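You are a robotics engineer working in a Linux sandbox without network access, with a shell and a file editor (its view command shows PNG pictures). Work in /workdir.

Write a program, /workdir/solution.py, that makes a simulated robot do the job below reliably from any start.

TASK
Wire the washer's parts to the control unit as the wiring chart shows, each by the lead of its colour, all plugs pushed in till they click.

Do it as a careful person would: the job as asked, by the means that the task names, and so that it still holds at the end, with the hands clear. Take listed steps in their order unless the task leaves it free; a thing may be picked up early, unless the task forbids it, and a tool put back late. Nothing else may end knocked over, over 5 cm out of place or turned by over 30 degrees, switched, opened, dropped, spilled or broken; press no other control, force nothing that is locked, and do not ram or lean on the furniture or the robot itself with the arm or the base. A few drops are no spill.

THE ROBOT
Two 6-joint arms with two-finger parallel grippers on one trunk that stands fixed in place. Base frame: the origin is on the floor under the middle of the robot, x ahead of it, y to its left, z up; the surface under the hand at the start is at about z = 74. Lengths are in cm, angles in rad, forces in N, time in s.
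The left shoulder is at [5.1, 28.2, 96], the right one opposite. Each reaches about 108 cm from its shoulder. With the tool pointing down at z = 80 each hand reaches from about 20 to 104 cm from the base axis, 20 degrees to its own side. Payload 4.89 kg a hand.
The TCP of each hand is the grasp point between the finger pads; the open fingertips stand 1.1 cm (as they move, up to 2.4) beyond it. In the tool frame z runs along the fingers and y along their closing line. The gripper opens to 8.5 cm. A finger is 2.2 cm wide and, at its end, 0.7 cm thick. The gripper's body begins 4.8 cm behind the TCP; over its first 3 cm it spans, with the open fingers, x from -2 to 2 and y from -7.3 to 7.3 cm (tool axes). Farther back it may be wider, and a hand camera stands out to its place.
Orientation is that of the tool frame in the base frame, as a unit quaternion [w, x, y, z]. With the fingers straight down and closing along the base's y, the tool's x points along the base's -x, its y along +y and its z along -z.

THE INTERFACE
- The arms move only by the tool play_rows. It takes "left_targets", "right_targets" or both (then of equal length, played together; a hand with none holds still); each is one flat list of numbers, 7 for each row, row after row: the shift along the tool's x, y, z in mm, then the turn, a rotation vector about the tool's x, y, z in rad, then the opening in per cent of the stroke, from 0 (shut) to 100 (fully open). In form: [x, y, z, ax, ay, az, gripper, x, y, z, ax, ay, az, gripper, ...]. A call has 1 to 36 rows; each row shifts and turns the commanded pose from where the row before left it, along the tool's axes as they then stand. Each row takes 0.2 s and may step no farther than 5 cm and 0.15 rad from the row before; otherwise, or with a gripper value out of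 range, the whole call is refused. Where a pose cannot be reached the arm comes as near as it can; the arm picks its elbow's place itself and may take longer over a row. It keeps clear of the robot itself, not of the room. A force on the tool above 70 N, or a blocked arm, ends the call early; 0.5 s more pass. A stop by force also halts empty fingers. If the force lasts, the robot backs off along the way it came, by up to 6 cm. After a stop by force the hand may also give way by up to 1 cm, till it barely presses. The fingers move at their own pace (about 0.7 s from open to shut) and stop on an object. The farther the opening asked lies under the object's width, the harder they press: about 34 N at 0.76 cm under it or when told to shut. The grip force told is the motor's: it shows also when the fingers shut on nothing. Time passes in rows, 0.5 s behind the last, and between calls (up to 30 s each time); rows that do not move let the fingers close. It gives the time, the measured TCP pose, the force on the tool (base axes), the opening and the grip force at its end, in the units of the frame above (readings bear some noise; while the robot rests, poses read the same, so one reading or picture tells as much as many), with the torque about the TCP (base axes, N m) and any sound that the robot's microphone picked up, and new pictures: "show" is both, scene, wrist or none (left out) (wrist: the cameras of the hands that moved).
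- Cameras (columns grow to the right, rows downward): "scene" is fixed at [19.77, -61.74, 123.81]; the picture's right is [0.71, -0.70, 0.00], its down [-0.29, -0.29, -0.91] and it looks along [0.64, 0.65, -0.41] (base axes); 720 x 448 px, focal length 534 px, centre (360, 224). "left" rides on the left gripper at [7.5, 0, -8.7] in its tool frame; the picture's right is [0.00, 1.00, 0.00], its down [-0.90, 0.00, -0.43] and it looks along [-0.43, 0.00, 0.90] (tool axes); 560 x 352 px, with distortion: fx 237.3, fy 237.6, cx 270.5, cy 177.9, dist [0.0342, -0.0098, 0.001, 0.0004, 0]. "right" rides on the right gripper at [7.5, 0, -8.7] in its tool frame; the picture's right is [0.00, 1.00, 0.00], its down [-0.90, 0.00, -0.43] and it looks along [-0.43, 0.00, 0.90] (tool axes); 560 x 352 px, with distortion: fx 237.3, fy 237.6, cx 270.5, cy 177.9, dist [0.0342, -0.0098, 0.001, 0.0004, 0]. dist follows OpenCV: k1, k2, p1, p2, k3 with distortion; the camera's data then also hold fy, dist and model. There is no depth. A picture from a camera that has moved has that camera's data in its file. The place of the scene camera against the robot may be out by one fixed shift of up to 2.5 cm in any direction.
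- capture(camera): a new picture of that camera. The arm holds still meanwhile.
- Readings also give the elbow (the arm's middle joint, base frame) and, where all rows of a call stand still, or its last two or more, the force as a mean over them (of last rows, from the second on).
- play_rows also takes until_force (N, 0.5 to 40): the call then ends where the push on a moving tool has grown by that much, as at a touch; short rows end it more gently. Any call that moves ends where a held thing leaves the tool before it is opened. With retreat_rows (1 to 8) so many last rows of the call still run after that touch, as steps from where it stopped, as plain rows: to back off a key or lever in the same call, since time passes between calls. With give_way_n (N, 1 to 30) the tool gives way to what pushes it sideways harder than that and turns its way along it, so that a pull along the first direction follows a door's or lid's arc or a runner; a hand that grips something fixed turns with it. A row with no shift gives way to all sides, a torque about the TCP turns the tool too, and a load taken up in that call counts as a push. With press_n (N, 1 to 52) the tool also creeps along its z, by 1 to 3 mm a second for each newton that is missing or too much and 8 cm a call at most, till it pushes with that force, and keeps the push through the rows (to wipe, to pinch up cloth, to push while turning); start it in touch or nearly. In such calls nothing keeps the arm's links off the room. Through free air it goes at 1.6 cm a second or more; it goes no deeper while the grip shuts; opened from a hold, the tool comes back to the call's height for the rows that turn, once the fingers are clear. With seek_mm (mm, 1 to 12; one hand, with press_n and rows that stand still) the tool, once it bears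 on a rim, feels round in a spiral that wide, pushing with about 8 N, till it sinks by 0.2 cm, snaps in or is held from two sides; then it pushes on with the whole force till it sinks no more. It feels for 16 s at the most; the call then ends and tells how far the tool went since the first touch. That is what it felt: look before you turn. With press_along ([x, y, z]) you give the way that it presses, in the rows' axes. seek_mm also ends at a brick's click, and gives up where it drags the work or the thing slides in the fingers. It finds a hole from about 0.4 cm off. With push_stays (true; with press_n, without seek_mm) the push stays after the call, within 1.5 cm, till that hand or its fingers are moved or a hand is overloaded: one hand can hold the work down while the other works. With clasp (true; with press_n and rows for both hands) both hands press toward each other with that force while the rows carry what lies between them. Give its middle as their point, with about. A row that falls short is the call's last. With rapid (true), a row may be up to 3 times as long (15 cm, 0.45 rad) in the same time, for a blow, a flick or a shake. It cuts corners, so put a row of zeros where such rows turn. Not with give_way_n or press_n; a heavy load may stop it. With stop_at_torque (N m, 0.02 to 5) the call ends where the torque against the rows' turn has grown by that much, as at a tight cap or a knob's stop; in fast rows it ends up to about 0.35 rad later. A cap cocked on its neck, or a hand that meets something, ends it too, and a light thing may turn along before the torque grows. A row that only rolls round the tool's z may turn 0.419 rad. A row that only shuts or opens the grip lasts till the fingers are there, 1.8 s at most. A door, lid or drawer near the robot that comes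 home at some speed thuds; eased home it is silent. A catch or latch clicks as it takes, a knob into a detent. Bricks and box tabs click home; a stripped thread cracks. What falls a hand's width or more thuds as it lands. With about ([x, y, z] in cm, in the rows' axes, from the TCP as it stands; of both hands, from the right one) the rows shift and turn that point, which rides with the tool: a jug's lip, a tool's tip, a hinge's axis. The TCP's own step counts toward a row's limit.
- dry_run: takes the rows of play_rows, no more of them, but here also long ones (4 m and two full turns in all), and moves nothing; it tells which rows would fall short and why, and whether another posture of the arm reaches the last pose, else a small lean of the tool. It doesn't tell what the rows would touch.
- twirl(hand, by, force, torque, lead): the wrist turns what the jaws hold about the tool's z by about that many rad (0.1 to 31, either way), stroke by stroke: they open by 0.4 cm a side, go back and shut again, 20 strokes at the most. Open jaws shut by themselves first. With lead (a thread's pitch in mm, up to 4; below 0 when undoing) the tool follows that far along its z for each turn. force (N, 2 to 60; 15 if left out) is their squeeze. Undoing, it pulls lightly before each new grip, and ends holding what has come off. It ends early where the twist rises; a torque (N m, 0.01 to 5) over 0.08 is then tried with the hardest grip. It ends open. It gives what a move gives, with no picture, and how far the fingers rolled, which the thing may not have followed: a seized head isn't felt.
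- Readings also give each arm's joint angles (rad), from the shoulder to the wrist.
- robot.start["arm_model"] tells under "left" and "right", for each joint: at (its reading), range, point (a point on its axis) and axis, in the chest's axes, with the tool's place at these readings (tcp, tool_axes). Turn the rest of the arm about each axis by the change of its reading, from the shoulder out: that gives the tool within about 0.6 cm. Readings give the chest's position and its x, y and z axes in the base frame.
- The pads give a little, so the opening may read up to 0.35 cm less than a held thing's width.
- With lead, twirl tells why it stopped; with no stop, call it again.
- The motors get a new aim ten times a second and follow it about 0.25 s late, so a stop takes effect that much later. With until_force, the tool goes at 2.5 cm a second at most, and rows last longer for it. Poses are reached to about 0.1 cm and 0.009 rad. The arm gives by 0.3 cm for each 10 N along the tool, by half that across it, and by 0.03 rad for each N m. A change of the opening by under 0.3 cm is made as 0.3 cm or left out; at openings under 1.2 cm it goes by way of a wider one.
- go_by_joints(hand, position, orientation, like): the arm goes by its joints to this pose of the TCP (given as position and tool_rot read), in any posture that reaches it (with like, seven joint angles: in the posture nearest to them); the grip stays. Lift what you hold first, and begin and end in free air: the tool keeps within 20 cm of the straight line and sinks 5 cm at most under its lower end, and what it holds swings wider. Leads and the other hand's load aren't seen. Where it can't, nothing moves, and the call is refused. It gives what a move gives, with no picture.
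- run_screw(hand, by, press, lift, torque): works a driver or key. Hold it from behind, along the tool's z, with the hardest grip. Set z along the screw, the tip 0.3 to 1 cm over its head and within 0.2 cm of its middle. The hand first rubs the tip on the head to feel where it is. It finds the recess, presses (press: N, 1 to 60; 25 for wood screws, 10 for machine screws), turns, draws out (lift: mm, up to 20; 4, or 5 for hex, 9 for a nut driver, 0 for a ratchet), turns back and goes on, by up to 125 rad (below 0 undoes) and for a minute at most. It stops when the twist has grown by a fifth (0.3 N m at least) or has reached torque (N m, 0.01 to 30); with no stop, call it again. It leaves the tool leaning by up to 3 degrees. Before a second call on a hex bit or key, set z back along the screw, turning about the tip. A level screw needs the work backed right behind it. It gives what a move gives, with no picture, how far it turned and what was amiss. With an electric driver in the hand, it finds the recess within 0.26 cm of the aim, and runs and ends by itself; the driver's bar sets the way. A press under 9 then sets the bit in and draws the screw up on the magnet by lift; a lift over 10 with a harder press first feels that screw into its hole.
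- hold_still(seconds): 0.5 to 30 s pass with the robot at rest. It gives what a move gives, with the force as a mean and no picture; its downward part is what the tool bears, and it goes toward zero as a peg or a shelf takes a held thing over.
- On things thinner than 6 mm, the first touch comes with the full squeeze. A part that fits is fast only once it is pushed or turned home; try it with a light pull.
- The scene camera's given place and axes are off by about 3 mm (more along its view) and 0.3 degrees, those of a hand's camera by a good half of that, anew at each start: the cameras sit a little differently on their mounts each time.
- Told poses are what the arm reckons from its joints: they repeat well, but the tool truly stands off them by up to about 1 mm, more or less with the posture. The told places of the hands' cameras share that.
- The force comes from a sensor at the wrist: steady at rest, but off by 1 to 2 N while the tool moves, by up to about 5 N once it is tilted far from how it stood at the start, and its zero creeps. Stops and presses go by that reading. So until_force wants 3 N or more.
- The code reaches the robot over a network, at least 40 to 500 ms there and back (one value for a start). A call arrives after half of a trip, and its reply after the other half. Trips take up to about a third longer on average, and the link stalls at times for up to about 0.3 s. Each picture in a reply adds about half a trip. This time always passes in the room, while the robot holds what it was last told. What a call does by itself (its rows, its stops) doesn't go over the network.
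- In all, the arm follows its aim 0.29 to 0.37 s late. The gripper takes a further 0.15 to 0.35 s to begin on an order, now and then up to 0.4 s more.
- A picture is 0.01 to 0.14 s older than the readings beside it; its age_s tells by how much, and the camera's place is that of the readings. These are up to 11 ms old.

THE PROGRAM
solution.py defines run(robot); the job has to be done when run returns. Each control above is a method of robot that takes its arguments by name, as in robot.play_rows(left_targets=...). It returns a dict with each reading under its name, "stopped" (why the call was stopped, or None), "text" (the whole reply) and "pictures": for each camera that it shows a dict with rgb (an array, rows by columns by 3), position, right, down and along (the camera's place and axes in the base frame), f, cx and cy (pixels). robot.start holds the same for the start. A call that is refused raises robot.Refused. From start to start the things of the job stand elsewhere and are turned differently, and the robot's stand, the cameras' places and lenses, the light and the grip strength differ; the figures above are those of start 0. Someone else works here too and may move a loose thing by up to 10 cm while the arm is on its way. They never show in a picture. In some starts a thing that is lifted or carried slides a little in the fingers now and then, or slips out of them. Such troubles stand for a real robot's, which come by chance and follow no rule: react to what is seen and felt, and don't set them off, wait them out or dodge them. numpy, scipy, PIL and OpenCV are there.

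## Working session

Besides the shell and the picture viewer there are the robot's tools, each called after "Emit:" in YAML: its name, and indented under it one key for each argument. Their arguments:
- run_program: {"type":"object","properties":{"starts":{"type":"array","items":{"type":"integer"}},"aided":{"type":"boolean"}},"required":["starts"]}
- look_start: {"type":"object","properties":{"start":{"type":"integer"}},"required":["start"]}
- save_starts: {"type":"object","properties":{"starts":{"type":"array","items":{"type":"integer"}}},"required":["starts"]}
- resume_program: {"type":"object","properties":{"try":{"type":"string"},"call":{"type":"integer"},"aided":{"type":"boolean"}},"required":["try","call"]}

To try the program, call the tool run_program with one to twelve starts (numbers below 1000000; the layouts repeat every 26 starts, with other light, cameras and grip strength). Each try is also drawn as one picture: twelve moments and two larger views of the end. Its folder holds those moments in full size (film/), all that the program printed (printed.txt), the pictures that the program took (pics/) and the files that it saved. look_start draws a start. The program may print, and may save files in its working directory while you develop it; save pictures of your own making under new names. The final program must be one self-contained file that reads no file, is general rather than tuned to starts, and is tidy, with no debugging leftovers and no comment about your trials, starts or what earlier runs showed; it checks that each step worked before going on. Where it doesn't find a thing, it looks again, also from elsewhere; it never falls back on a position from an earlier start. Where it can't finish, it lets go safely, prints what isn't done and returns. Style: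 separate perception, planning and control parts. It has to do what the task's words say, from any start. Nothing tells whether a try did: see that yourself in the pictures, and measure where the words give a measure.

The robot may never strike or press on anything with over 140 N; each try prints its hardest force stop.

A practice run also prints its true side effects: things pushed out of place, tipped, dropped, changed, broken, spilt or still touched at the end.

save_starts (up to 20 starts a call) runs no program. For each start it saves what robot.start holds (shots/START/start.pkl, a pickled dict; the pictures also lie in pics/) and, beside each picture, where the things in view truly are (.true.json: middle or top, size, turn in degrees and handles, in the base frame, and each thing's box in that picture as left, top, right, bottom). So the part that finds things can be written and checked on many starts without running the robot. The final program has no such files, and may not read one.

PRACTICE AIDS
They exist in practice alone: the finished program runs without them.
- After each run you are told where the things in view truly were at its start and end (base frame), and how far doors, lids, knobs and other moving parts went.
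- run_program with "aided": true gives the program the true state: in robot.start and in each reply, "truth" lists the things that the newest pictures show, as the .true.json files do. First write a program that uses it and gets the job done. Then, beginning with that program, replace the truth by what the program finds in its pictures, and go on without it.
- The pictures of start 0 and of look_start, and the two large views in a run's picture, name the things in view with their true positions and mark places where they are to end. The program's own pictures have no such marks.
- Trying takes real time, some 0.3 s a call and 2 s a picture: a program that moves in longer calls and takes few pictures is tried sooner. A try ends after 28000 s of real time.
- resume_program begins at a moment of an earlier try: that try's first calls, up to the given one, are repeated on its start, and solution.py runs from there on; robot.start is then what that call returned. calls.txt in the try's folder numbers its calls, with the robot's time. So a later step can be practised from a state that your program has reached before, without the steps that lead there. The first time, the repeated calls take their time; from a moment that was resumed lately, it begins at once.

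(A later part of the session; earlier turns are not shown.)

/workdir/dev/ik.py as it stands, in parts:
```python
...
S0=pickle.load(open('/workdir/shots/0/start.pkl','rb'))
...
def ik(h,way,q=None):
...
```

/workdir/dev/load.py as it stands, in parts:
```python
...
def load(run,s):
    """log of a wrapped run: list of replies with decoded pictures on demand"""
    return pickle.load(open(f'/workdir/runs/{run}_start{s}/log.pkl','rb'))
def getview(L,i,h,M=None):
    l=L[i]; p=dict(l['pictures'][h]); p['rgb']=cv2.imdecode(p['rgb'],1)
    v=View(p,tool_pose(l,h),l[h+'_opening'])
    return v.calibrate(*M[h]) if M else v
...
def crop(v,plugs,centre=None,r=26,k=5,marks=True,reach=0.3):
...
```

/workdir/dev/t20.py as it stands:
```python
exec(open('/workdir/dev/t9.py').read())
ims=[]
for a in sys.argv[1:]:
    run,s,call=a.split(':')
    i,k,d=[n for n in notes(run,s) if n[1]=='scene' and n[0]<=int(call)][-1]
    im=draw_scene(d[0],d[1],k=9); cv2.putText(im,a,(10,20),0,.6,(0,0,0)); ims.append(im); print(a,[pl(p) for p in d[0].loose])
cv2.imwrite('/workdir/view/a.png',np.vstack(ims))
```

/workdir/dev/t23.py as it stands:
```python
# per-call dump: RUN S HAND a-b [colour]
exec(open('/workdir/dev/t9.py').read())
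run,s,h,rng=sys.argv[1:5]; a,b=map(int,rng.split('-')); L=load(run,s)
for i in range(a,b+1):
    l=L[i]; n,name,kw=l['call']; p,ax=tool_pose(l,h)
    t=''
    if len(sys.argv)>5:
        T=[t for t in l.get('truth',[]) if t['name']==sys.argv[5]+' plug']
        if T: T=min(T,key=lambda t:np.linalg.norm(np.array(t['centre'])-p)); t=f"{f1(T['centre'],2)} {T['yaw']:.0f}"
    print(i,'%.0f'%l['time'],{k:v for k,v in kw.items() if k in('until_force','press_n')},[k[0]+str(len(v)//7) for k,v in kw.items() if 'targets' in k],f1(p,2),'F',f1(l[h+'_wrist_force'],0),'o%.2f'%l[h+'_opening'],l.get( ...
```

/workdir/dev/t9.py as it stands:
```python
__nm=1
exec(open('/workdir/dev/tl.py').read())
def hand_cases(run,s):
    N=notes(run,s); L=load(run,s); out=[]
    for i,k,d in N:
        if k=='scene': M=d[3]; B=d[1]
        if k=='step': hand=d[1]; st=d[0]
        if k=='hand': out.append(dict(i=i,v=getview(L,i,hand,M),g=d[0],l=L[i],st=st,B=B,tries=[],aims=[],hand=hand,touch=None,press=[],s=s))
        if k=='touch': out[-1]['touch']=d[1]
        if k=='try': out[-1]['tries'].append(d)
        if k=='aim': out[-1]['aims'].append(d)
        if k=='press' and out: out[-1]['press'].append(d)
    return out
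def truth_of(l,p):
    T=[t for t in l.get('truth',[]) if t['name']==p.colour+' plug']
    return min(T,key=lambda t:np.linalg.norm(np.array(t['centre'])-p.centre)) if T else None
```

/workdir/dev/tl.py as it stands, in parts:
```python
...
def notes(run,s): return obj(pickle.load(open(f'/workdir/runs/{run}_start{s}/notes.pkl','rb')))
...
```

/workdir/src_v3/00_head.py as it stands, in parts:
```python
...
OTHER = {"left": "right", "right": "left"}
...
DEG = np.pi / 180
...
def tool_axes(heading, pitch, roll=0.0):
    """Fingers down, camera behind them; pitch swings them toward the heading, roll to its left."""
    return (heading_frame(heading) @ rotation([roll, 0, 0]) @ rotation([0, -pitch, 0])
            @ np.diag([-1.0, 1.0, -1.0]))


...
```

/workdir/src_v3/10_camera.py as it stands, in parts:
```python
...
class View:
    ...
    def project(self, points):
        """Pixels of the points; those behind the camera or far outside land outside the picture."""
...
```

```bash
cd /workdir
python3 dev/tl.py 018 25 | cut -c1-420 | sed 's/ |hand.*|P/ |P/'
```

```text
== 25
#14 10+0/0 L gre(67.2 26.9 74.7) h90 r-0 p1 f0.93 ->4 q0 c0.03 (-0.4 0.0 -0.1) o2.9 e0 z(16 0) |P21.6 0.55 click
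#43 9+1/1 R gre(67.2 -35.7 74.8) h-65 r1 p0 f0.91 ->shift q0 c0.01 (-0.4 -0.0 -0.3) o2.9 e0 z(15 0) spot(71.0 -42.7) z(0.00 -0.26 -0.97)
#61 9+1/1 R pur(77.8 -39.4 74.8) h-96 r-0 p1 f0.95 ->9 q0 c0.00 (-0.4 0.0 -0.3) o2.9 e0 z(16 -0) |P16.9 0.45 click
#89 8+2/2 L pur(83.6 12.8 74.8) h80 r-3 p0 f0.90 ->shift q3 c0.06 (0.5 0.4 0.2) o4.9 e0 z(-0 -20) spot(74.9 10.8) z(0.29 -0.08 -0.96)
#107 8+2/2 L yel(74.0 32.6 74.8) h100 r2 p-0 f0.92 ->2 q0 c0.02 (-0.3 -0.0 -0.3) o2.9 e0 z(15 0) |P21.4 0.57 click
#136 7+3/3 R red(82.6 -11.2 74.8) h-88 r0 p-0 f0.87 ->shift q1 c0.06 (0.5 -0.4 0.1) o4.9 e0 z(-0 20) spot(73.0 -10.2) z(0.34 0.00 -0.94) !!setback ('stopped in row 8 (right hand): the held thing left the tool; the commanded pose is now the measured one',)
#153 7+3/3 R red(73.8 -11.4 74.8) h-106 r-1 p-1 f0.84 ->3 q0 c0.22 (-0.4 -0.0 0.1) o2.5 e0 z(7 -0) |P17.8 0.61 click
#182 6+4/4 R blu(75.8 -19.3 74.8) h-90 r-2 p0 f0.92 ->6 q0 c0.11 (-0.4 -0.0 -0.1) o3.0 e0 z(8 -7) |P17.7 0.4 click
#210 5+5/5 L pur(75.1 11.7 74.8) h95 r-3 p-1 f0.76 ->5 q0 c0.55 (-0.3 0.0 -0.3) o3.0 e4 z(14 -0) spot(71.4 10.7) z(0.00 0.26 -0.97)
#229 5+5/5 L pur(71.7 7.9 74.8) h115 r0 p-0 f0.71 ->5 q0 c0.38 (-0.4 0.0 0.1) o2.8 e0 z(8 -14) |P13.7 0.45 click
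#257 4+6/6 R yel(81.3 -25.1 75.0) h-72 r89 p-0 f0.87 ->shift q1 c0.11 (0.5 0.0 0.4) o4.9 e0 z(0 32) spin-1 spot(67.5 -28.1) z(-0.74 0.00 -0.67) pin[yel(67.4 -28.0 75.0) h-89 r8 p-0 f0.87 at (-11.1 1.6 -1.0)] flat[yel(65.8 -27.9 74.9) h-96 r-89 p-1 f0.91] !!setback ("it didn't stay flat",)
#287 4+6/6 R gre(70.8 -42.2 74.7) h-64 r1 p0 f0.88 ->8 q0 c0.01 (-0.4 -0.0 -0.3) o2.9 e0 z(15 0) |P14.1 0.48 click
#315 3+7/7 L blu(82.7 32.9 74.8) h67 r-2 p-1 f0.90 ->shift q3 c0.19 (0.5 0.1 0.3) o4.9 e0 z(-0 -20) spot(77.9 32.9) z(0.30 -0.08 -0.95)
#333 3+7/7 L blu(78.0 33.3 74.8) h79 r1 p-0 f0.93 ->1 q0 c0.01 (-0.3 -0.0 -0.3) o2.9 e0 z(15 0) |P12.1 0.55 click
#362 2+8/8 L red(81.1 42.3 74.8) h91 r1 p1 f0.92 ->0 q0 c0.39 (-0.3 0.0 0.1) o2.8 e0 z(9 -14) |P20.8 0.49 click
#391 1+9/9 R yel(65.9 -28.1 75.0) h-108 r90 p0 f0.89 ->shift q1 c0.54 (0.5 0.1 -0.4) o4.9 e0 z(-0 -25) spin1 spot(69.5 -34.1) z(0.57 0.00 -0.82) pin[yel(69.5 -34.1 75.3) h-90 r149 p-0 f0.90 at (-11.2 -2.5 -0.2)] flat[yel(69.3 -34.2 75.0) h-93 r-90 p-0 f0.91] !!setback ("it didn't stay flat",)
#421 1+9/9 R yel(69.3 -34.0 75.0) h-95 r90 p0 f0.89 ->shift q1 c0.72 (0.5 0.0 0.4) o4.9 e0 z(-0 32) spin-1 spot(67.5 -33.0) z(-0.74 0.00 -0.67) pin[yel(67.5 -33.0 75.1) h-90 r10 p-1 f0.90 at (-11.2 1.9 -1.3)] flat[yel(66.6 -33.0 75.0) h-96 r48 p-2 f0.78] !!setback ("it didn't stay flat",)
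#451 1+9/9 R yel(66.0 -32.6 75.0) h-105 r-89 p-0 f0.91 ->shift q1 c0.80 (0.5 0.1 0.4) o4.9 e0 z(-0 -44) spin1 spot(68.5 -33.6) z(0.57 0.00 -0.82) pin[yel(68.4 -33.6 75.1) h-90 r-11 p0 f0.91 at (-11.1 2.3 -0.4)] flat[yel(68.4 -33.8 75.0) h-92 r-90 p-0 f0.92] !!setback ("it didn't stay flat",)
#481 1+9/9 R yel(68.3 -33.7 75.0) h-98 r90 p1 f0.88 ->shift q2 c1.00 (-0.4 -0.3 -0.0) o2.9 e0 z(-14 0) spot(68.5 -33.7) z(0.00 0.26 -0.97)
#499 1+9/9 R yel(68.6 -33.8 74.9) h-97 r89 p1 f0.90 ->shift q0 c1.01 (-0.4 -0.3 -0.0) o2.9 e0 z(16 0) spot(68.5 -33.8) z(0.00 -0.26 -0.97)
#517 1+9/9 R yel(68.5 -34.0 74.9) h-96 r89 p0 f0.90 ->shift q2 c1.23 (-0.4 -0.3 -0.0) o2.9 e3 z(-15 0) spot(68.5 -34.0) z(0.00 0.26 -0.97)
#536 1+9/9 R yel(68.4 -34.1 74.9) h-97 r90 p0 f0.90 ->shift q0 c1.23 (-0.4 -0.3 -0.0) o2.9 e3 z(15 -0) spot(68.5 -34.0) z(0.00 -0.26 -0.97)
#555 1+9/9 R yel(68.5 -34.0 74.9) h-96 r90 p0 f0.89 ->shift q2 c1.24 (0.0 -0.3 -0.0) o2.9 e0 z(-8 -0) spot(68.5 -34.0) z(0.00 0.14 -0.99)
#573 1+9/9 R yel(68.6 -34.0 74.9) h-96 r89 p1 f0.89 ->shift q0 c1.26 (0.0 -0.3 -0.0) o2.9 e0 z(9 -0) spot(68.0 -34.0) z(0.00 -0.14 -0.99)
#591 1+9/9 R yel(68.0 -33.9 75.0) h-98 r89 p0 f0.89 ->shift q0 c1.29 (-0.4 -0.3 -0.0) o2.9 e-1 z(15 -0) spot(68.0 -33.9) z(0.00 -0.26 -0.97)
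#610 1+9/9 R yel(67.9 -34.0 74.9) h-98 r90 p0 f0.91 ->shift q2 c1.30 (-0.4 -0.3 -0.0) o2.9 e4 z(-15 0) spot(68.0 -34.0) z(0.00 0.26 -0.97)
#629 1+9/9
```

```bash
cd /workdir; python3 dev/tl.py 018 24 42 43 45 26 27 28 29 30 32 36 | grep -E '^==|spin|!!|NO|pin\[' | sed 's/ |hand.*|P/ |P/' | cut -c1-330
```

```text
== 24
== 42
#136 7+3/3 R yel(84.3 -28.6 74.8) h-87 r-2 p0 f0.88 ->shift q1 c0.06 (0.5 -0.4 0.1) o4.9 e0 z(0 20) spot(78.5 -28.6) z(0.37 0.00 -0.93) !!setback ('stopped in row 6 (right hand): the held thing left the tool; the commanded pose is now the measured one',)
== 43
#238 4+6/6 L red(78.0 38.2 74.9) h84 r-90 p0 f0.91 ->shift q3 c0.12 (0.5 -0.0 0.4) o4.9 e0 z(-0 -32) spin1 spot(71.0 41.2) z(-0.72 -0.19 -0.67) pin[red(71.0 41.2 75.0) h104 r-10 p-0 f0.90 at (-11.0 1.1 -0.7)] flat[red(71.4 41.3 74.7) h100 r-0 p0 f0.93] q0 c0.05 (-0.4 0.0 -0.1) o2.9 e0 z(8 -0) |P15.5 0.42 click
#285 3+7/7 R gre(82.9 -45.4 75.0) h-70 r-90 p-1 f0.92 ->shift q1 c0.12 (0.5 -0.0 -0.4) o4.9 e0 z(0 32) spin-1 spot(67.5 -41.4) z(-0.74 0.00 -0.67) pin[gre(67.5 -41.5 75.1) h-90 r-170 p-0 f0.91 at (-11.2 -8.5 2.4)] flat[gre(67.5 -41.7 74.9) h0 r0 p0 f0.00] !!setback ("it didn't stay flat",)
#343 2+8/8 R gre(64.0 -43.9 75.0) h-133 r-89 p-0 f0.88 ->shift q3 c0.11 (0.5 -0.0 0.4) o4.9 e0 z(-0 -32) spin1 spot(66.0 -41.9) z(-0.74 0.00 -0.67)
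#389 1+9/9 R yel(69.3 -30.8 75.0) h-121 r90 p0 f0.87 ->shift q1 c0.51 (0.5 0.3 0.1) o5.1 e0 z(-4 20) spin-1 spot(66.0 -38.8) z(-0.74 0.00 -0.67) !!setback ('stopped in row 15 (right hand): the held thing left the tool; the commanded pose is now the measured one',)
== 45
== 26
== 27
== 28
== 29
== 30
== 32
#221 4+6/6 L yel(78.6 32.3 74.7) h108 r1 p0 f0.92 ->2 q0 c0.15 (-0.4 -0.0 -0.1) o3.1 e0 z(8 -7) !!setback ('stopped in row 2 (left hand): the held thing left the tool; the commanded pose is now the measured one',)
#325 1+9/9 R pur(73.2 -32.0 75.0) h-87 r-89 p1 f0.89 ->shift q1 c0.13 (0.5 -0.0 -0.4) o4.9 e0 z(0 32) spin-1 spot(69.6 -36.0) z(-0.72 -0.19 -0.67) pin[pur(69.6 -36.0 75.0) h-74 r-169 p-0 f0.88 at (-11.1 -2.7 1.4)] flat[pur(69.5 -36.1 74.8) h-87 r2 p-1 f0.85] q0 c0.02 (-0.3 -0.0 -0.3) o2.9 e0 z(14 -0) |P13.8 0.46 click
== 36
#285 1+9/9 L red(83.4 32.4 74.9) h102 r-90 p1 f0.95 ->shift q3 c1.15 (0.5 -0.3 0.1) o5.1 e0 z(4 -20) spin1 spot(69.9 41.4) z(-0.72 0.19 -0.67) pin[red(69.9 41.4 75.5) h69 r-23 p-11 f0.94 at (-11.1 -3.9 -5.3)] flat[red(69.6 40.7 75.0) h-4 r3 p1 f0.24] !!setback ("it didn't stay flat",)
#315 1+9/9 L red(68.7 39.9 74.9) h94 r90 p2 f0.88 ->shift q3 c0.22 (0.5 0.2 0.2) o4.9 e0 z(0 44) spin-1 spot(70.9 41.9) z(0.57 0.00 -0.82) pin[red(70.9 42.0 75.0) h92 r11 p1 f0.88 at (-11.1 -0.8 -0.6)] flat[red(71.3 41.9 74.9) h89 r-90 p-0 f0.92] !!setback ("it didn't stay flat",)
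#345 1+9/9 L red(71.1 40.5 74.9) h95 r90 p2 f0.88 ->shift q3 c0.73 (0.5 0.0 -0.4) o4.9 e0 z(-0 -32) spin1 spot(69.9 41.5) z(-0.72 0.19 -0.67) pin[red(69.9 41.4 75.1) h73 r170 p0 f0.89 at (-11.1 3.3 1.4)] flat[red(70.3 41.4 74.7) h81 r1 p-0 f0.89] q0 c0.06 (-0.3 -0.0 -0.1) o2.9 e0 z(8 -0) |P22.4 0.51 click
```

```bash
cd /workdir; cat dev/t24.py; python3 dev/t23.py 018 25 left 265-276 yellow | cut -c1-150; python3 dev/t23.py 018 25 right 264-274 yellow | cut -c1-150; python3 dev/t20.py 018:25:229 018:25:257 018:25:391 018:25:451 >/dev/null
```

```text
# crops around a point: RUN S x,y,z r k call:hand...
exec(open('/workdir/dev/t9.py').read())
run,s=sys.argv[1:3]; P=np.array(eval(sys.argv[3]),float); r,k=int(sys.argv[4]),int(sys.argv[5]); L=load(run,s)
M=[d for i,kk,d in notes(run,s) if kk=='scene'][0][3]
ims=[]
for a in sys.argv[6:]:
    i,h=a.split(':'); v=getview(L,int(i),{'l':'left','r':'right'}[h],M); im=crop(v,[],P,r,k); cv2.putText(im,a,(5,15),0,.5,(255,255,255)); ims.append(im)
n=max(1,1500//ims[0].shape[1])
while len(ims)%n and len(ims)>n: ims.append(ims[0]*0)
cv2.imwrite('/workdir/view/a.png',np.vstack([np.hstack(ims[i:i+n]) for i in range(0,len(ims),n)]))
265 698 {'until_force': 5} ['r3'] (59.83 41.26 95.91) F (0 0 0) o1.29   (85.00 8.40 78.50) -90
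266 701 {} ['l14'] (67.12 -12.20 89.15) F (1 -0 -1) o0.00   (67.40 -28.60 75.00) -180
267 703 {} ['l4'] (67.24 -12.27 83.55) F (1 0 -1) o0.00   (67.40 -28.60 75.00) -180
268 705 {} ['l3'] (68.98 -14.98 79.53) F (-0 -0 -0) o0.00   (67.40 -28.60 75.00) -180
269 707 {'until_force': 4} ['l4'] (69.00 -15.10 76.78) F (2 -1 1) o0.00  stopped in row 4 (left hand): the force on the tool changed by as much (67.40
270 708 {} ['l1'] (69.00 -15.10 76.73) F (1 -1 4) o0.00   (67.40 -28.60 75.00) -180
271 710 {} ['r1'] (69.02 -15.08 76.73) F (1 -1 4) o0.00   (65.80 -28.40 74.90) -132
272 711 {} ['r4'] (69.02 -15.08 76.73) F (1 -0 4) o0.00   (65.80 -28.40 74.90) -130
273 715 {} ['r13'] (69.02 -15.08 76.72) F (1 -1 4) o0.00   (65.80 -28.40 74.90) -128
274 716 {} ['r5'] (69.02 -15.08 76.73) F (1 -1 4) o0.00   (65.80 -28.40 74.90) -129
275 718 {} ['l3'] (68.87 -11.26 79.67) F (1 -1 -1) o0.00   (65.70 -28.50 74.90) 172
276 720 {} ['l3'] (68.96 -11.31 90.04) F (1 -1 -3) o0.00   (65.70 -28.50 74.90) 172
264 695 {'until_force': 18} ['r21'] (69.15 -28.62 80.01) F (2 -0 0) o4.02   (67.50 -28.60 78.00) -180
265 698 {'until_force': 5} ['r3'] (69.04 -28.52 76.99) F (2 -0 1) o4.02   (67.40 -28.60 75.00) -180
266 701 {} ['l14'] (69.04 -28.53 77.01) F (3 -1 1) o4.02   (67.40 -28.60 75.00) -180
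267 703 {} ['l4'] (69.04 -28.53 77.01) F (3 -1 1) o4.02   (67.40 -28.60 75.00) -180
268 705 {} ['l3'] (69.04 -28.53 77.00) F (3 -1 1) o4.02   (67.40 -28.60 75.00) -180
269 707 {'until_force': 4} ['l4'] (69.04 -28.52 77.01) F (3 -1 1) o4.02  stopped in row 4 (left hand): the force on the tool changed by as much (67.40
270 708 {} ['l1'] (69.03 -28.52 77.01) F (3 -1 1) o4.02   (67.40 -28.60 75.00) -180
271 710 {} ['r1'] (69.02 -28.52 77.02) F (3 -1 1) o5.07   (65.80 -28.40 74.90) -132
272 711 {} ['r4'] (73.54 -28.50 80.99) F (3 0 0) o5.07   (65.80 -28.40 74.90) -130
273 715 {} ['r13'] (67.43 -26.95 89.06) F (2 0 1) o3.47   (65.80 -28.40 74.90) -128
274 716 {} ['r5'] (67.41 -26.96 82.88) F (2 0 2) o3.47   (65.80 -28.40 74.90) -129
```

View /workdir/view/a.png

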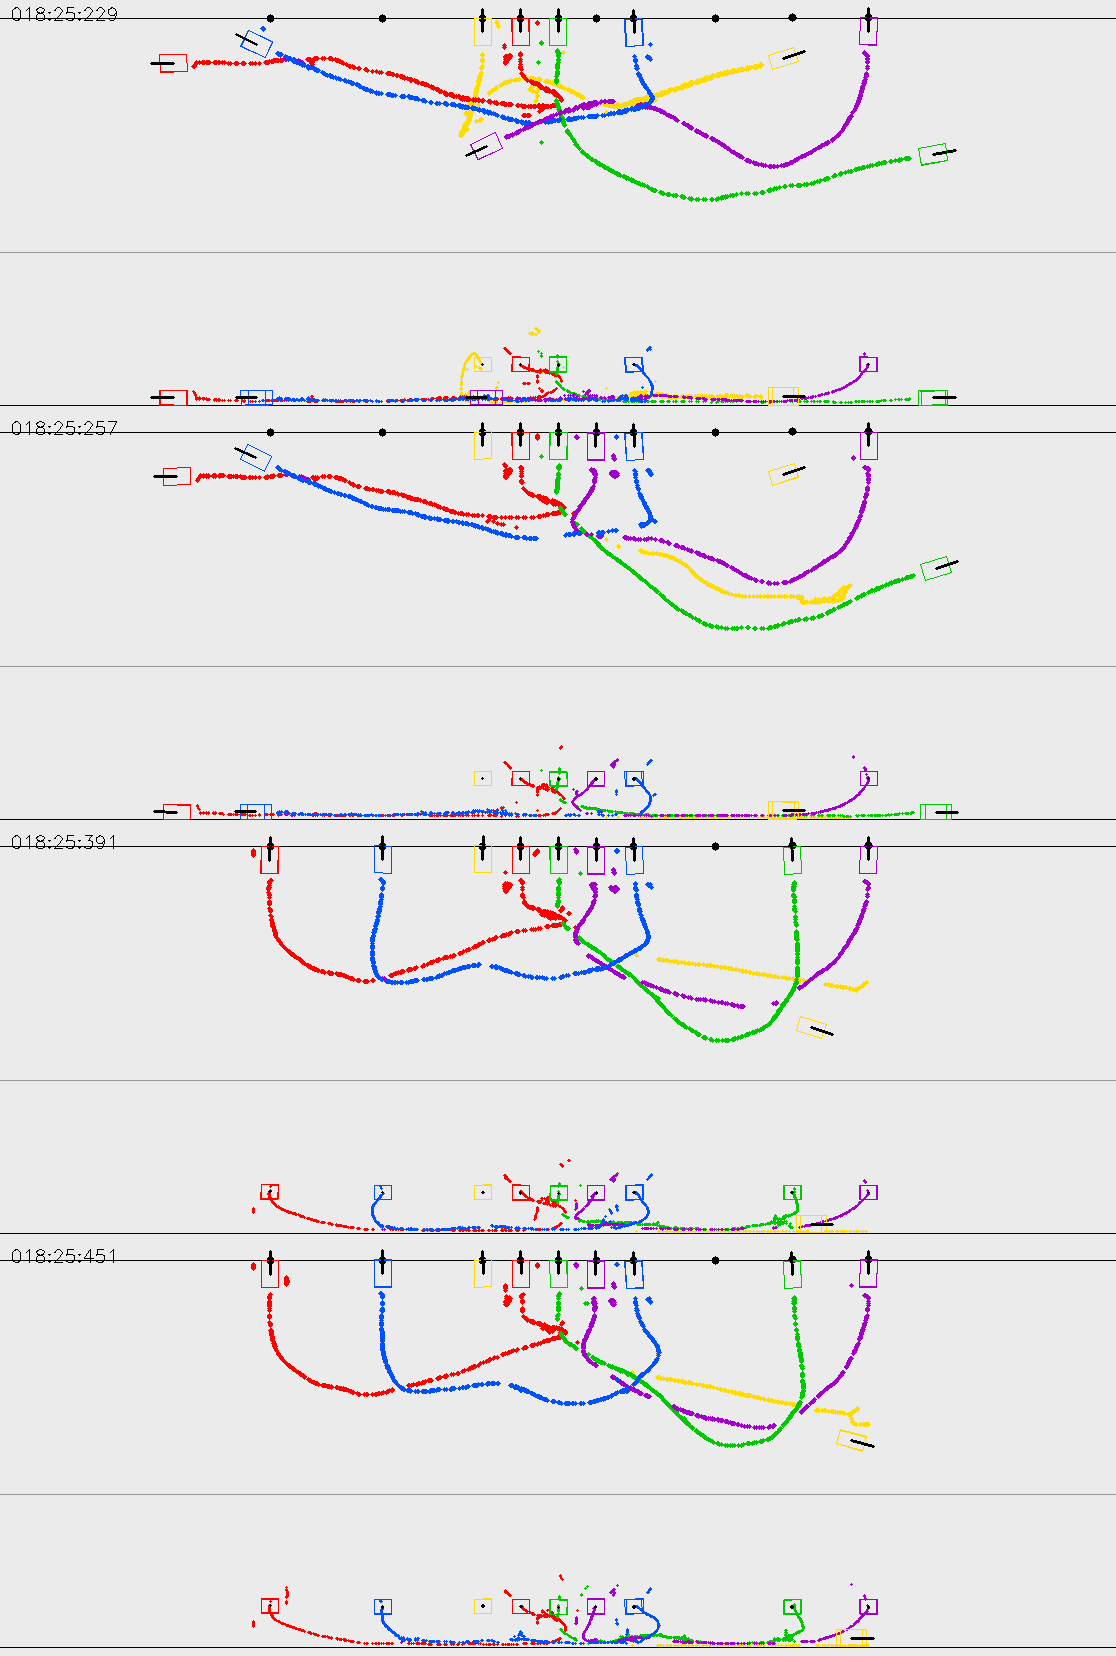

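```bash
cd /workdir; cat > dev/t29.py <<'E'
# pin pictures: RUN:S ... -> for each pin: pin hand's view with chosen spot, and the other hand's view after release
exec(open('/workdir/dev/t9.py').read())
ims=[]
for a in sys.argv[1:]:
    run,s=a.split(':'); N=notes(run,s); L=load(run,s)
    for i,k,d in N:
        if k=='scene': M=d[3]
        if k=='step': hand=d[1]
        if k=='pin': pi,spot=i,d[1]
        if k=='flat':
            row=[]
            for j,h in ((pi,OTHER[hand]),(i,hand)):
                v=getview(L,j,h,M); im=np.clip(bgr(v)*(150/v.tint.mean()),0,255).astype(np.uint8)
                cv2.circle(im,tuple(np.round(v.project(spot)).astype(int)),4,(255,255,0),1)
                cv2.putText(im,f'{s}:{j} z{L[pi+3][OTHER[hand]+"_position"][2]:.2f} r{d[0].roll/DEG:.0f}',(5,15),0,.5,(255,255,255)); row.append(im[:300,60:500])
            ims.append(np.hstack(row))
if len(ims)%2: ims.append(ims[0]*0)
cv2.imwrite('/workdir/view/a.png',np.vstack([np.hstack(ims[i:i+2]) for i in range(0,len(ims),2)]))
E
python3 dev/t29.py 018:25 018:43 018:36 018:32
```

```text
(no output)
```

View /workdir/view/a.png

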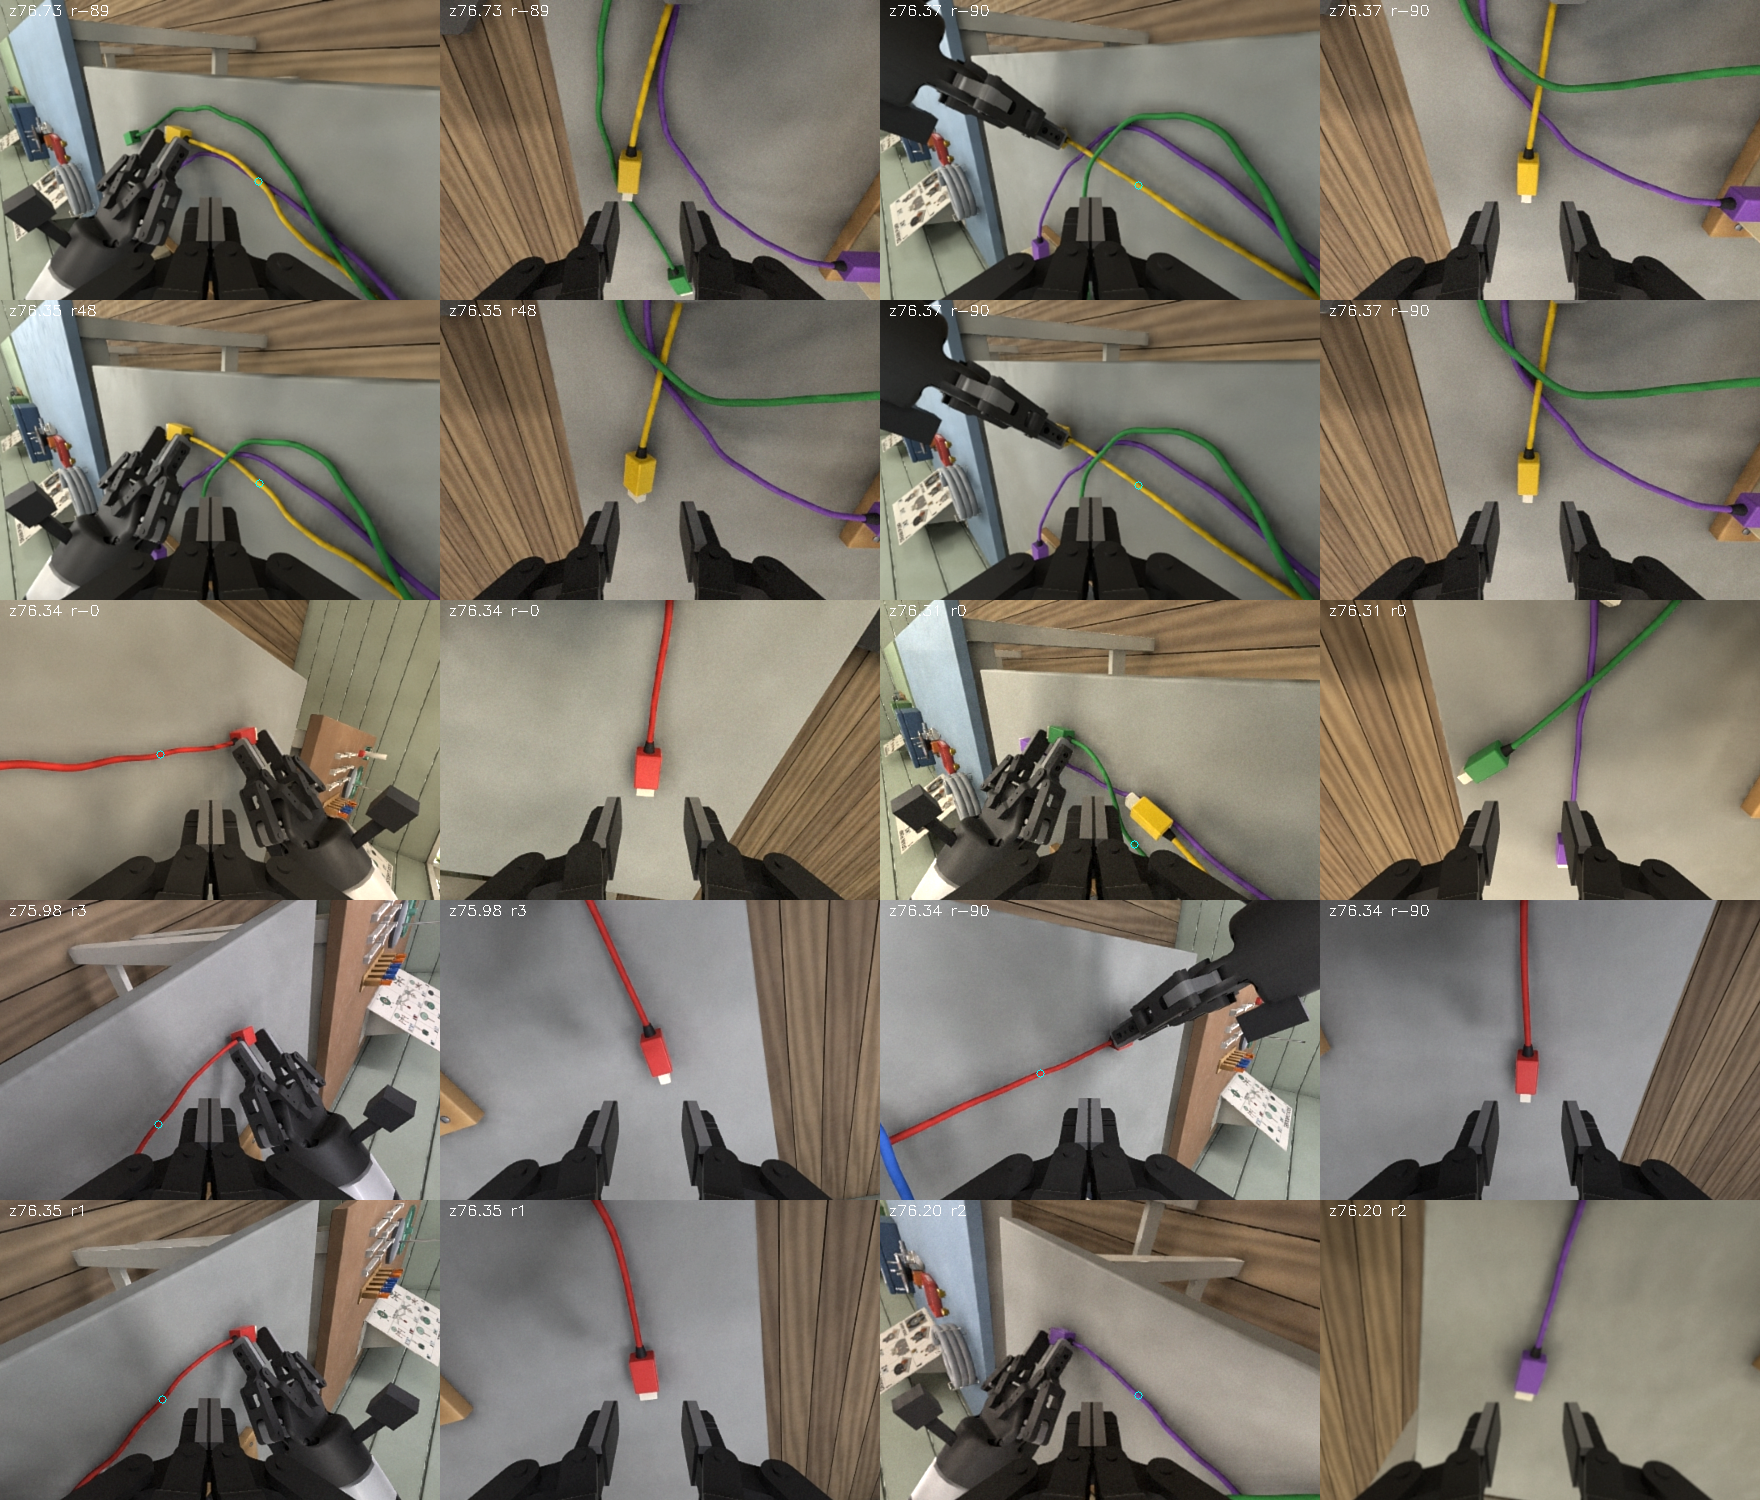

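```bash
cd /workdir; cat > dev/t30.py <<'E'
exec(open('/workdir/dev/t9.py').read())
rows=[]
for a in sys.argv[1:]:
    run,s=a.split(':'); N=notes(run,s); L=load(run,s)
    for i,k,d in N:
        if k=='scene': M=d[3]
        if k=='step': hand=d[1]
        if k=='pin': pi,plug=i,d[0]
        if k=='flat' and d[0].on_side or k=='flat' and s=='32':
            row=[]
            for j,h in ((pi,OTHER[hand]),(i-2,hand),(i,hand)):
                v=getview(L,j,h,M); im=crop(v,[plug] if j==pi else [],plug.centre,27 if j==pi else 54,4 if j==pi else 2); im=cv2.resize(im,(240,240))
                cv2.putText(im,f'{s}:{j} t{L[j]["time"]:.0f} F{L[j][OTHER[hand]+"_wrist_force"][2]:.0f}',(5,15),0,.5,(255,255,255)); row.append(im)
            rows.append(np.hstack(row))
if len(rows)%2: rows.append(rows[0]*0)
cv2.imwrite('/workdir/view/a.png',np.vstack([np.hstack(rows[i:i+2]) for i in range(0,len(rows),2)]))
E
python3 dev/t30.py 018:25 018:36 018:32; python3 dev/t23.py 018 25 left 461-468 yellow | cut -c1-90,140-200;
```

```text
461 1169 {} ['l4'] (68.42 -17.73 83.55) F (1 0 -1) o0.00   (68.50 -34.20 75.00) 0
462 1171 {} ['l3'] (70.57 -20.73 79.50) F (1 -0 -0) o0.00   (68.50 -34.20 75.00) 0
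463 1174 {'until_force': 4} ['l4'] (70.67 -20.65 76.41) F (-0 -0 0) o0.00  stopped in row s much (68.50 -34.20 75.00) 0
464 1175 {} ['l1'] (70.67 -20.65 76.37) F (-0 0 5) o0.00   (68.50 -34.20 75.00) 0
465 1176 {} ['r1'] (70.67 -20.65 76.37) F (-0 -0 4) o0.00   (68.40 -34.30 75.00) -92
466 1178 {} ['r4'] (70.67 -20.65 76.37) F (-0 0 4) o0.00   (68.40 -34.20 74.90) -139
467 1181 {} ['r12'] (70.67 -20.65 76.37) F (-0 -0 5) o0.00   (68.40 -34.20 74.90) -140
468 1183 {} ['r4'] (70.67 -20.65 76.37) F (0 -0 5) o0.00   (68.40 -34.20 74.90) -140
```

View /workdir/view/a.png

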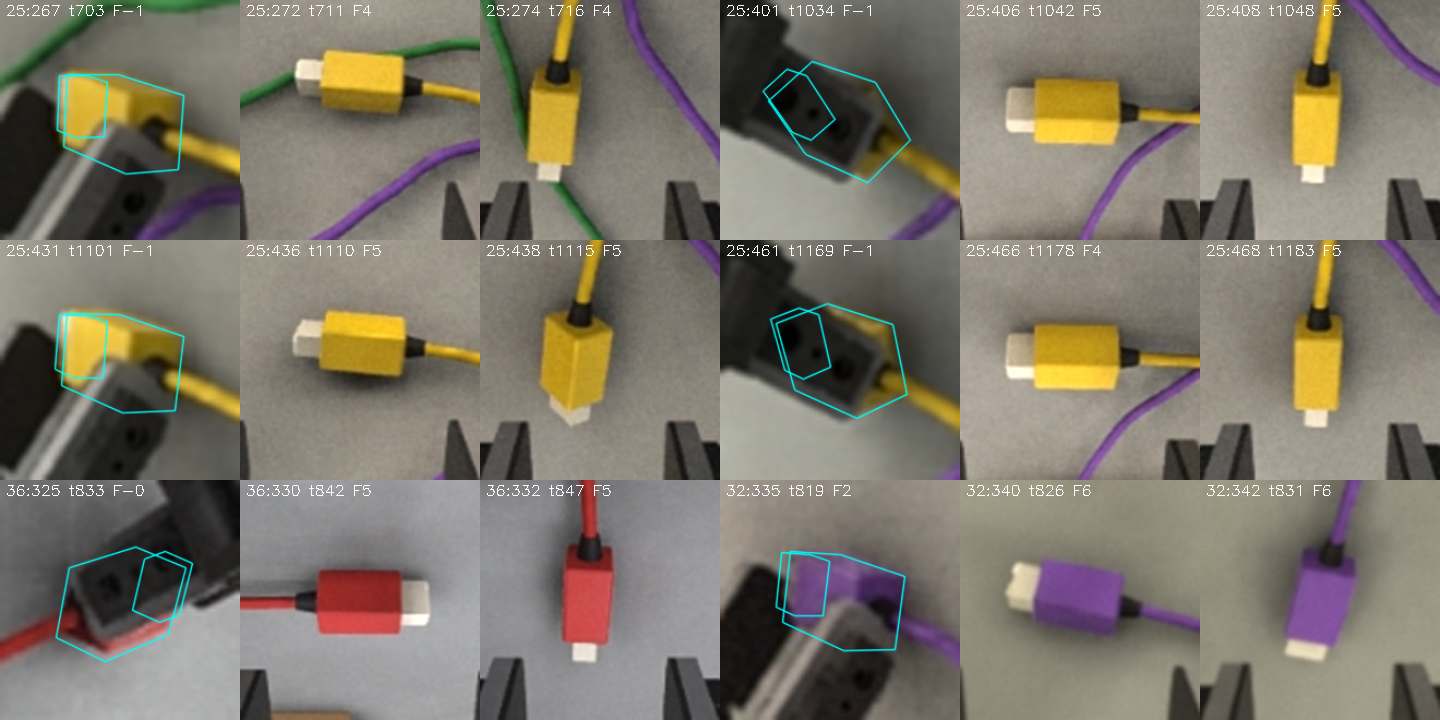

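```bash
cd /workdir
cat dev/ik.py
```

```text
exec(open('/workdir/dev/load.py').read())
S0=pickle.load(open('/workdir/shots/0/start.pkl','rb'))
def fk(h,q,pts=False):
    m=S0['arm_model'][h]; R=np.eye(3); t=np.zeros(3); P=[]
    for j in range(7):
        a=np.array(m['axis'][j],float); p=np.array(m['point'][j],float)
        P.append(R@p+t+[0,0,96])
        Rj=rotation(a*(q[j]-m['at'][j])); t=t+R@(p-Rj@p); R=R@Rj
    pos=R@np.array(m['tcp'])+t+[0,0,96]; ax=R@np.array(m['tool_axes']).T
    return (pos,ax,np.array(P)) if pts else (pos,ax)
def ik(h,way,q=None):
    m=S0['arm_model'][h]; q=np.array(m['at']) if q is None else q; lo,hi=np.array(m['range']).T; idx=[0,1,3,4,5,6]
    for pos,ax in way:
        p0,a0=fk(h,q); tv=turn_between(a0,ax)
        for u in np.linspace(0,1,6)[1:]:
            P,A=p0+u*(pos-p0),a0@rotation(u*tv)
            def f(x):
                qq=q.copy(); qq[idx]=x; p,a=fk(h,qq); return np.r_[p-P,20*turn_between(a,A)]
            r=least_squares(f,np.clip(q[idx],lo[idx]+1e-4,hi[idx]-1e-4),bounds=(lo[idx],hi[idx]),max_nfev=25); q=q.copy(); q[idx]=r.x
    return q,np.linalg.norm(r.fun)
if __name__=='__main__' and len(sys.argv)>1 and sys.argv[1]=='reach':
  for name,ax in (('roll-50',tool_axes(0,0,-50*DEG)),('roll-50 p15',tool_axes(0,15*DEG,-50*DEG)),('h-90 p35',tool_axes(-90*DEG,35*DEG)),('insert',tool_axes(0,15*DEG)),('insert8',tool_axes(0,8*DEG)),('down',tool_axes(0,0))):
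    print(name)
    for x in ((66,72,78) if 'insert' not in name else (85,)):
        out=[]
        for y in range(0,-50,-5):
            q,e=ik('left',[(np.array([x,y,74.5 if 'insert' not in name else 78.5])-2.4*ax[:,2],ax)]); out.append('%d:%.1f/%.2f'%(y,e,q[3]))
        print('  ',x,' '.join(out))
```

```bash
cd /workdir; cat > dev/t31.py <<'E'
exec(open('/workdir/dev/ik.py').read())
for name,ax in (('h0 p0',tool_axes(0,0)),('h0 p-25',tool_axes(0,-25*DEG)),('h30 p0',tool_axes(30*DEG,0)),('h45 p-25',tool_axes(45*DEG,-25*DEG)),('h90 p-25',tool_axes(90*DEG,-25*DEG)),('h-90 p20',tool_axes(-90*DEG,20*DEG))):
    print(name)
    for x in (66,72,78):
        out=[]
        for y in range(-15,-50,-5):
            q,e=ik('left',[(np.array([x,y,75.1])-2.2*ax[:,2],ax)]); out.append('%d:%.1f/%.2f'%(y,e,q[3]))
        print('  ',x,' '.join(out))
print(np.array(S0['arm_model']['left']['range']).T)
for name,ax in (('A q1',tool_axes(90*DEG,-45*DEG)),('A q3',tool_axes(-90*DEG,45*DEG)),('B',tool_axes(0,8*DEG,-45*DEG))):
    for y in (15,0,-15):
        q,e=ik('left',[(np.array([74,y,82.])-2.2*ax[:,2],ax)]); print(name,y,round(e,1),q)
E
python3 dev/t31.py
```

```text
h0 p0
   66 -15:0.0/0.99 -20:0.0/0.79 -25:0.0/0.50 -30:0.8/0.03 -35:3.3/0.03 -40:5.9/0.03 -45:8.7/0.03
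   72 -15:0.0/0.73 -20:0.0/0.44 -25:1.0/0.03 -30:3.3/0.03 -35:5.8/0.03 -40:8.4/0.03 -45:11.2/0.03
   78 -15:0.0/0.25 -20:1.6/0.03 -25:3.8/0.03 -30:6.1/0.03 -35:8.5/0.03 -40:11.2/0.03 -45:14.0/0.03
h0 p-25
   66 -15:0.0/0.22 -20:1.6/0.03 -25:3.6/0.03 -30:5.7/0.03 -35:7.9/0.03 -40:10.2/0.03 -45:12.8/0.03
   72 -15:2.6/0.03 -20:4.4/0.03 -25:6.3/0.03 -30:8.4/0.03 -35:10.5/0.03 -40:12.9/0.03 -45:15.4/0.03
   78 -15:5.5/0.03 -20:7.3/0.03 -25:9.2/0.03 -30:11.2/0.03 -35:13.4/0.03 -40:15.7/0.03 -45:18.2/0.03
h30 p0
   66 -15:0.0/0.99 -20:0.0/0.79 -25:0.0/0.50 -30:0.8/0.03 -35:3.3/0.03 -40:5.9/0.03 -45:8.7/0.03
   72 -15:0.0/0.73 -20:0.0/0.44 -25:1.0/0.03 -30:3.3/0.03 -35:5.8/0.03 -40:8.4/0.03 -45:11.2/0.03
   78 -15:0.0/0.25 -20:1.6/0.03 -25:3.8/0.03 -30:6.1/0.03 -35:8.5/0.03 -40:11.2/0.03 -45:14.0/0.03
h45 p-25
   66 -15:0.0/0.93 -20:0.0/0.75 -25:0.0/0.50 -30:0.5/0.03 -35:2.7/0.03 -40:5.1/0.03 -45:7.7/0.03
   72 -15:0.0/0.61 -20:0.0/0.29 -25:1.3/0.03 -30:3.3/0.03 -35:5.5/0.03 -40:7.9/0.03 -45:10.6/0.03
   78 -15:0.9/0.03 -20:2.5/0.03 -25:4.3/0.03 -30:6.3/0.03 -35:8.5/0.03 -40:11.0/0.03 -45:13.6/0.03
h90 p-25
   66 -15:0.0/1.32 -20:0.0/1.19 -25:0.0/1.03 -30:0.0/0.83 -35:0.0/0.56 -40:0.4/0.03 -45:3.3/0.03
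   72 -15:0.0/1.11 -20:0.0/0.96 -25:0.0/0.77 -30:0.0/0.51 -35:0.7/0.03 -40:3.3/0.03 -45:6.2/0.03
   78 -15:0.0/0.85 -20:0.0/0.66 -25:0.0/0.36 -30:1.3/0.03 -35:3.8/0.03 -40:6.5/0.03 -45:9.4/0.03
h-90 p20
   66 -15:0.0/1.27 -20:0.0/1.13 -25:0.0/0.96 -30:0.0/0.74 -35:0.0/0.42 -40:1.5/0.03 -45:4.3/0.03
   72 -15:0.0/1.05 -20:0.0/0.89 -25:0.0/0.68 -30:0.0/0.35 -35:1.6/0.03 -40:4.3/0.03 -45:7.1/0.03
   78 -15:0.0/0.78 -20:0.0/0.56 -25:0.0/0.07 -30:2.2/0.03 -35:4.6/0.03 -40:7.3/0.03 -45:10.2/0.03
[[-2.97 -1.66  0.    0.03 -1.15 -2.97 -3.05]
 [ 2.97  1.95  0.    2.86  4.76  2.97  3.05]]
A q1 15 0.0 [-0.08  0.73  0.    1.58  2.23  0.79  1.46]
A q1 0 0.0 [0.14 0.82 0.   1.46 2.43 0.8  1.77]
A q1 -15 0.0 [0.34 0.98 0.   1.2  2.5  0.84 2.04]
A q3 15 0.0 [-0.08  0.73  0.    1.58  2.23  0.79 -1.68]
A q3 0 0.0 [ 0.14  0.82  0.    1.46  2.43  0.8  -1.37]
A q3 -15 0.0 [ 0.34  0.98  0.    1.2   2.5   0.84 -1.11]
B 15 0.0 [-0.08  0.7   0.    1.71  2.53  0.78  0.03]
B 0 0.0 [0.15 0.8  0.   1.57 2.71 0.84 0.34]
B -15 0.0 [0.36 0.95 0.   1.3  2.75 0.92 0.59]
```

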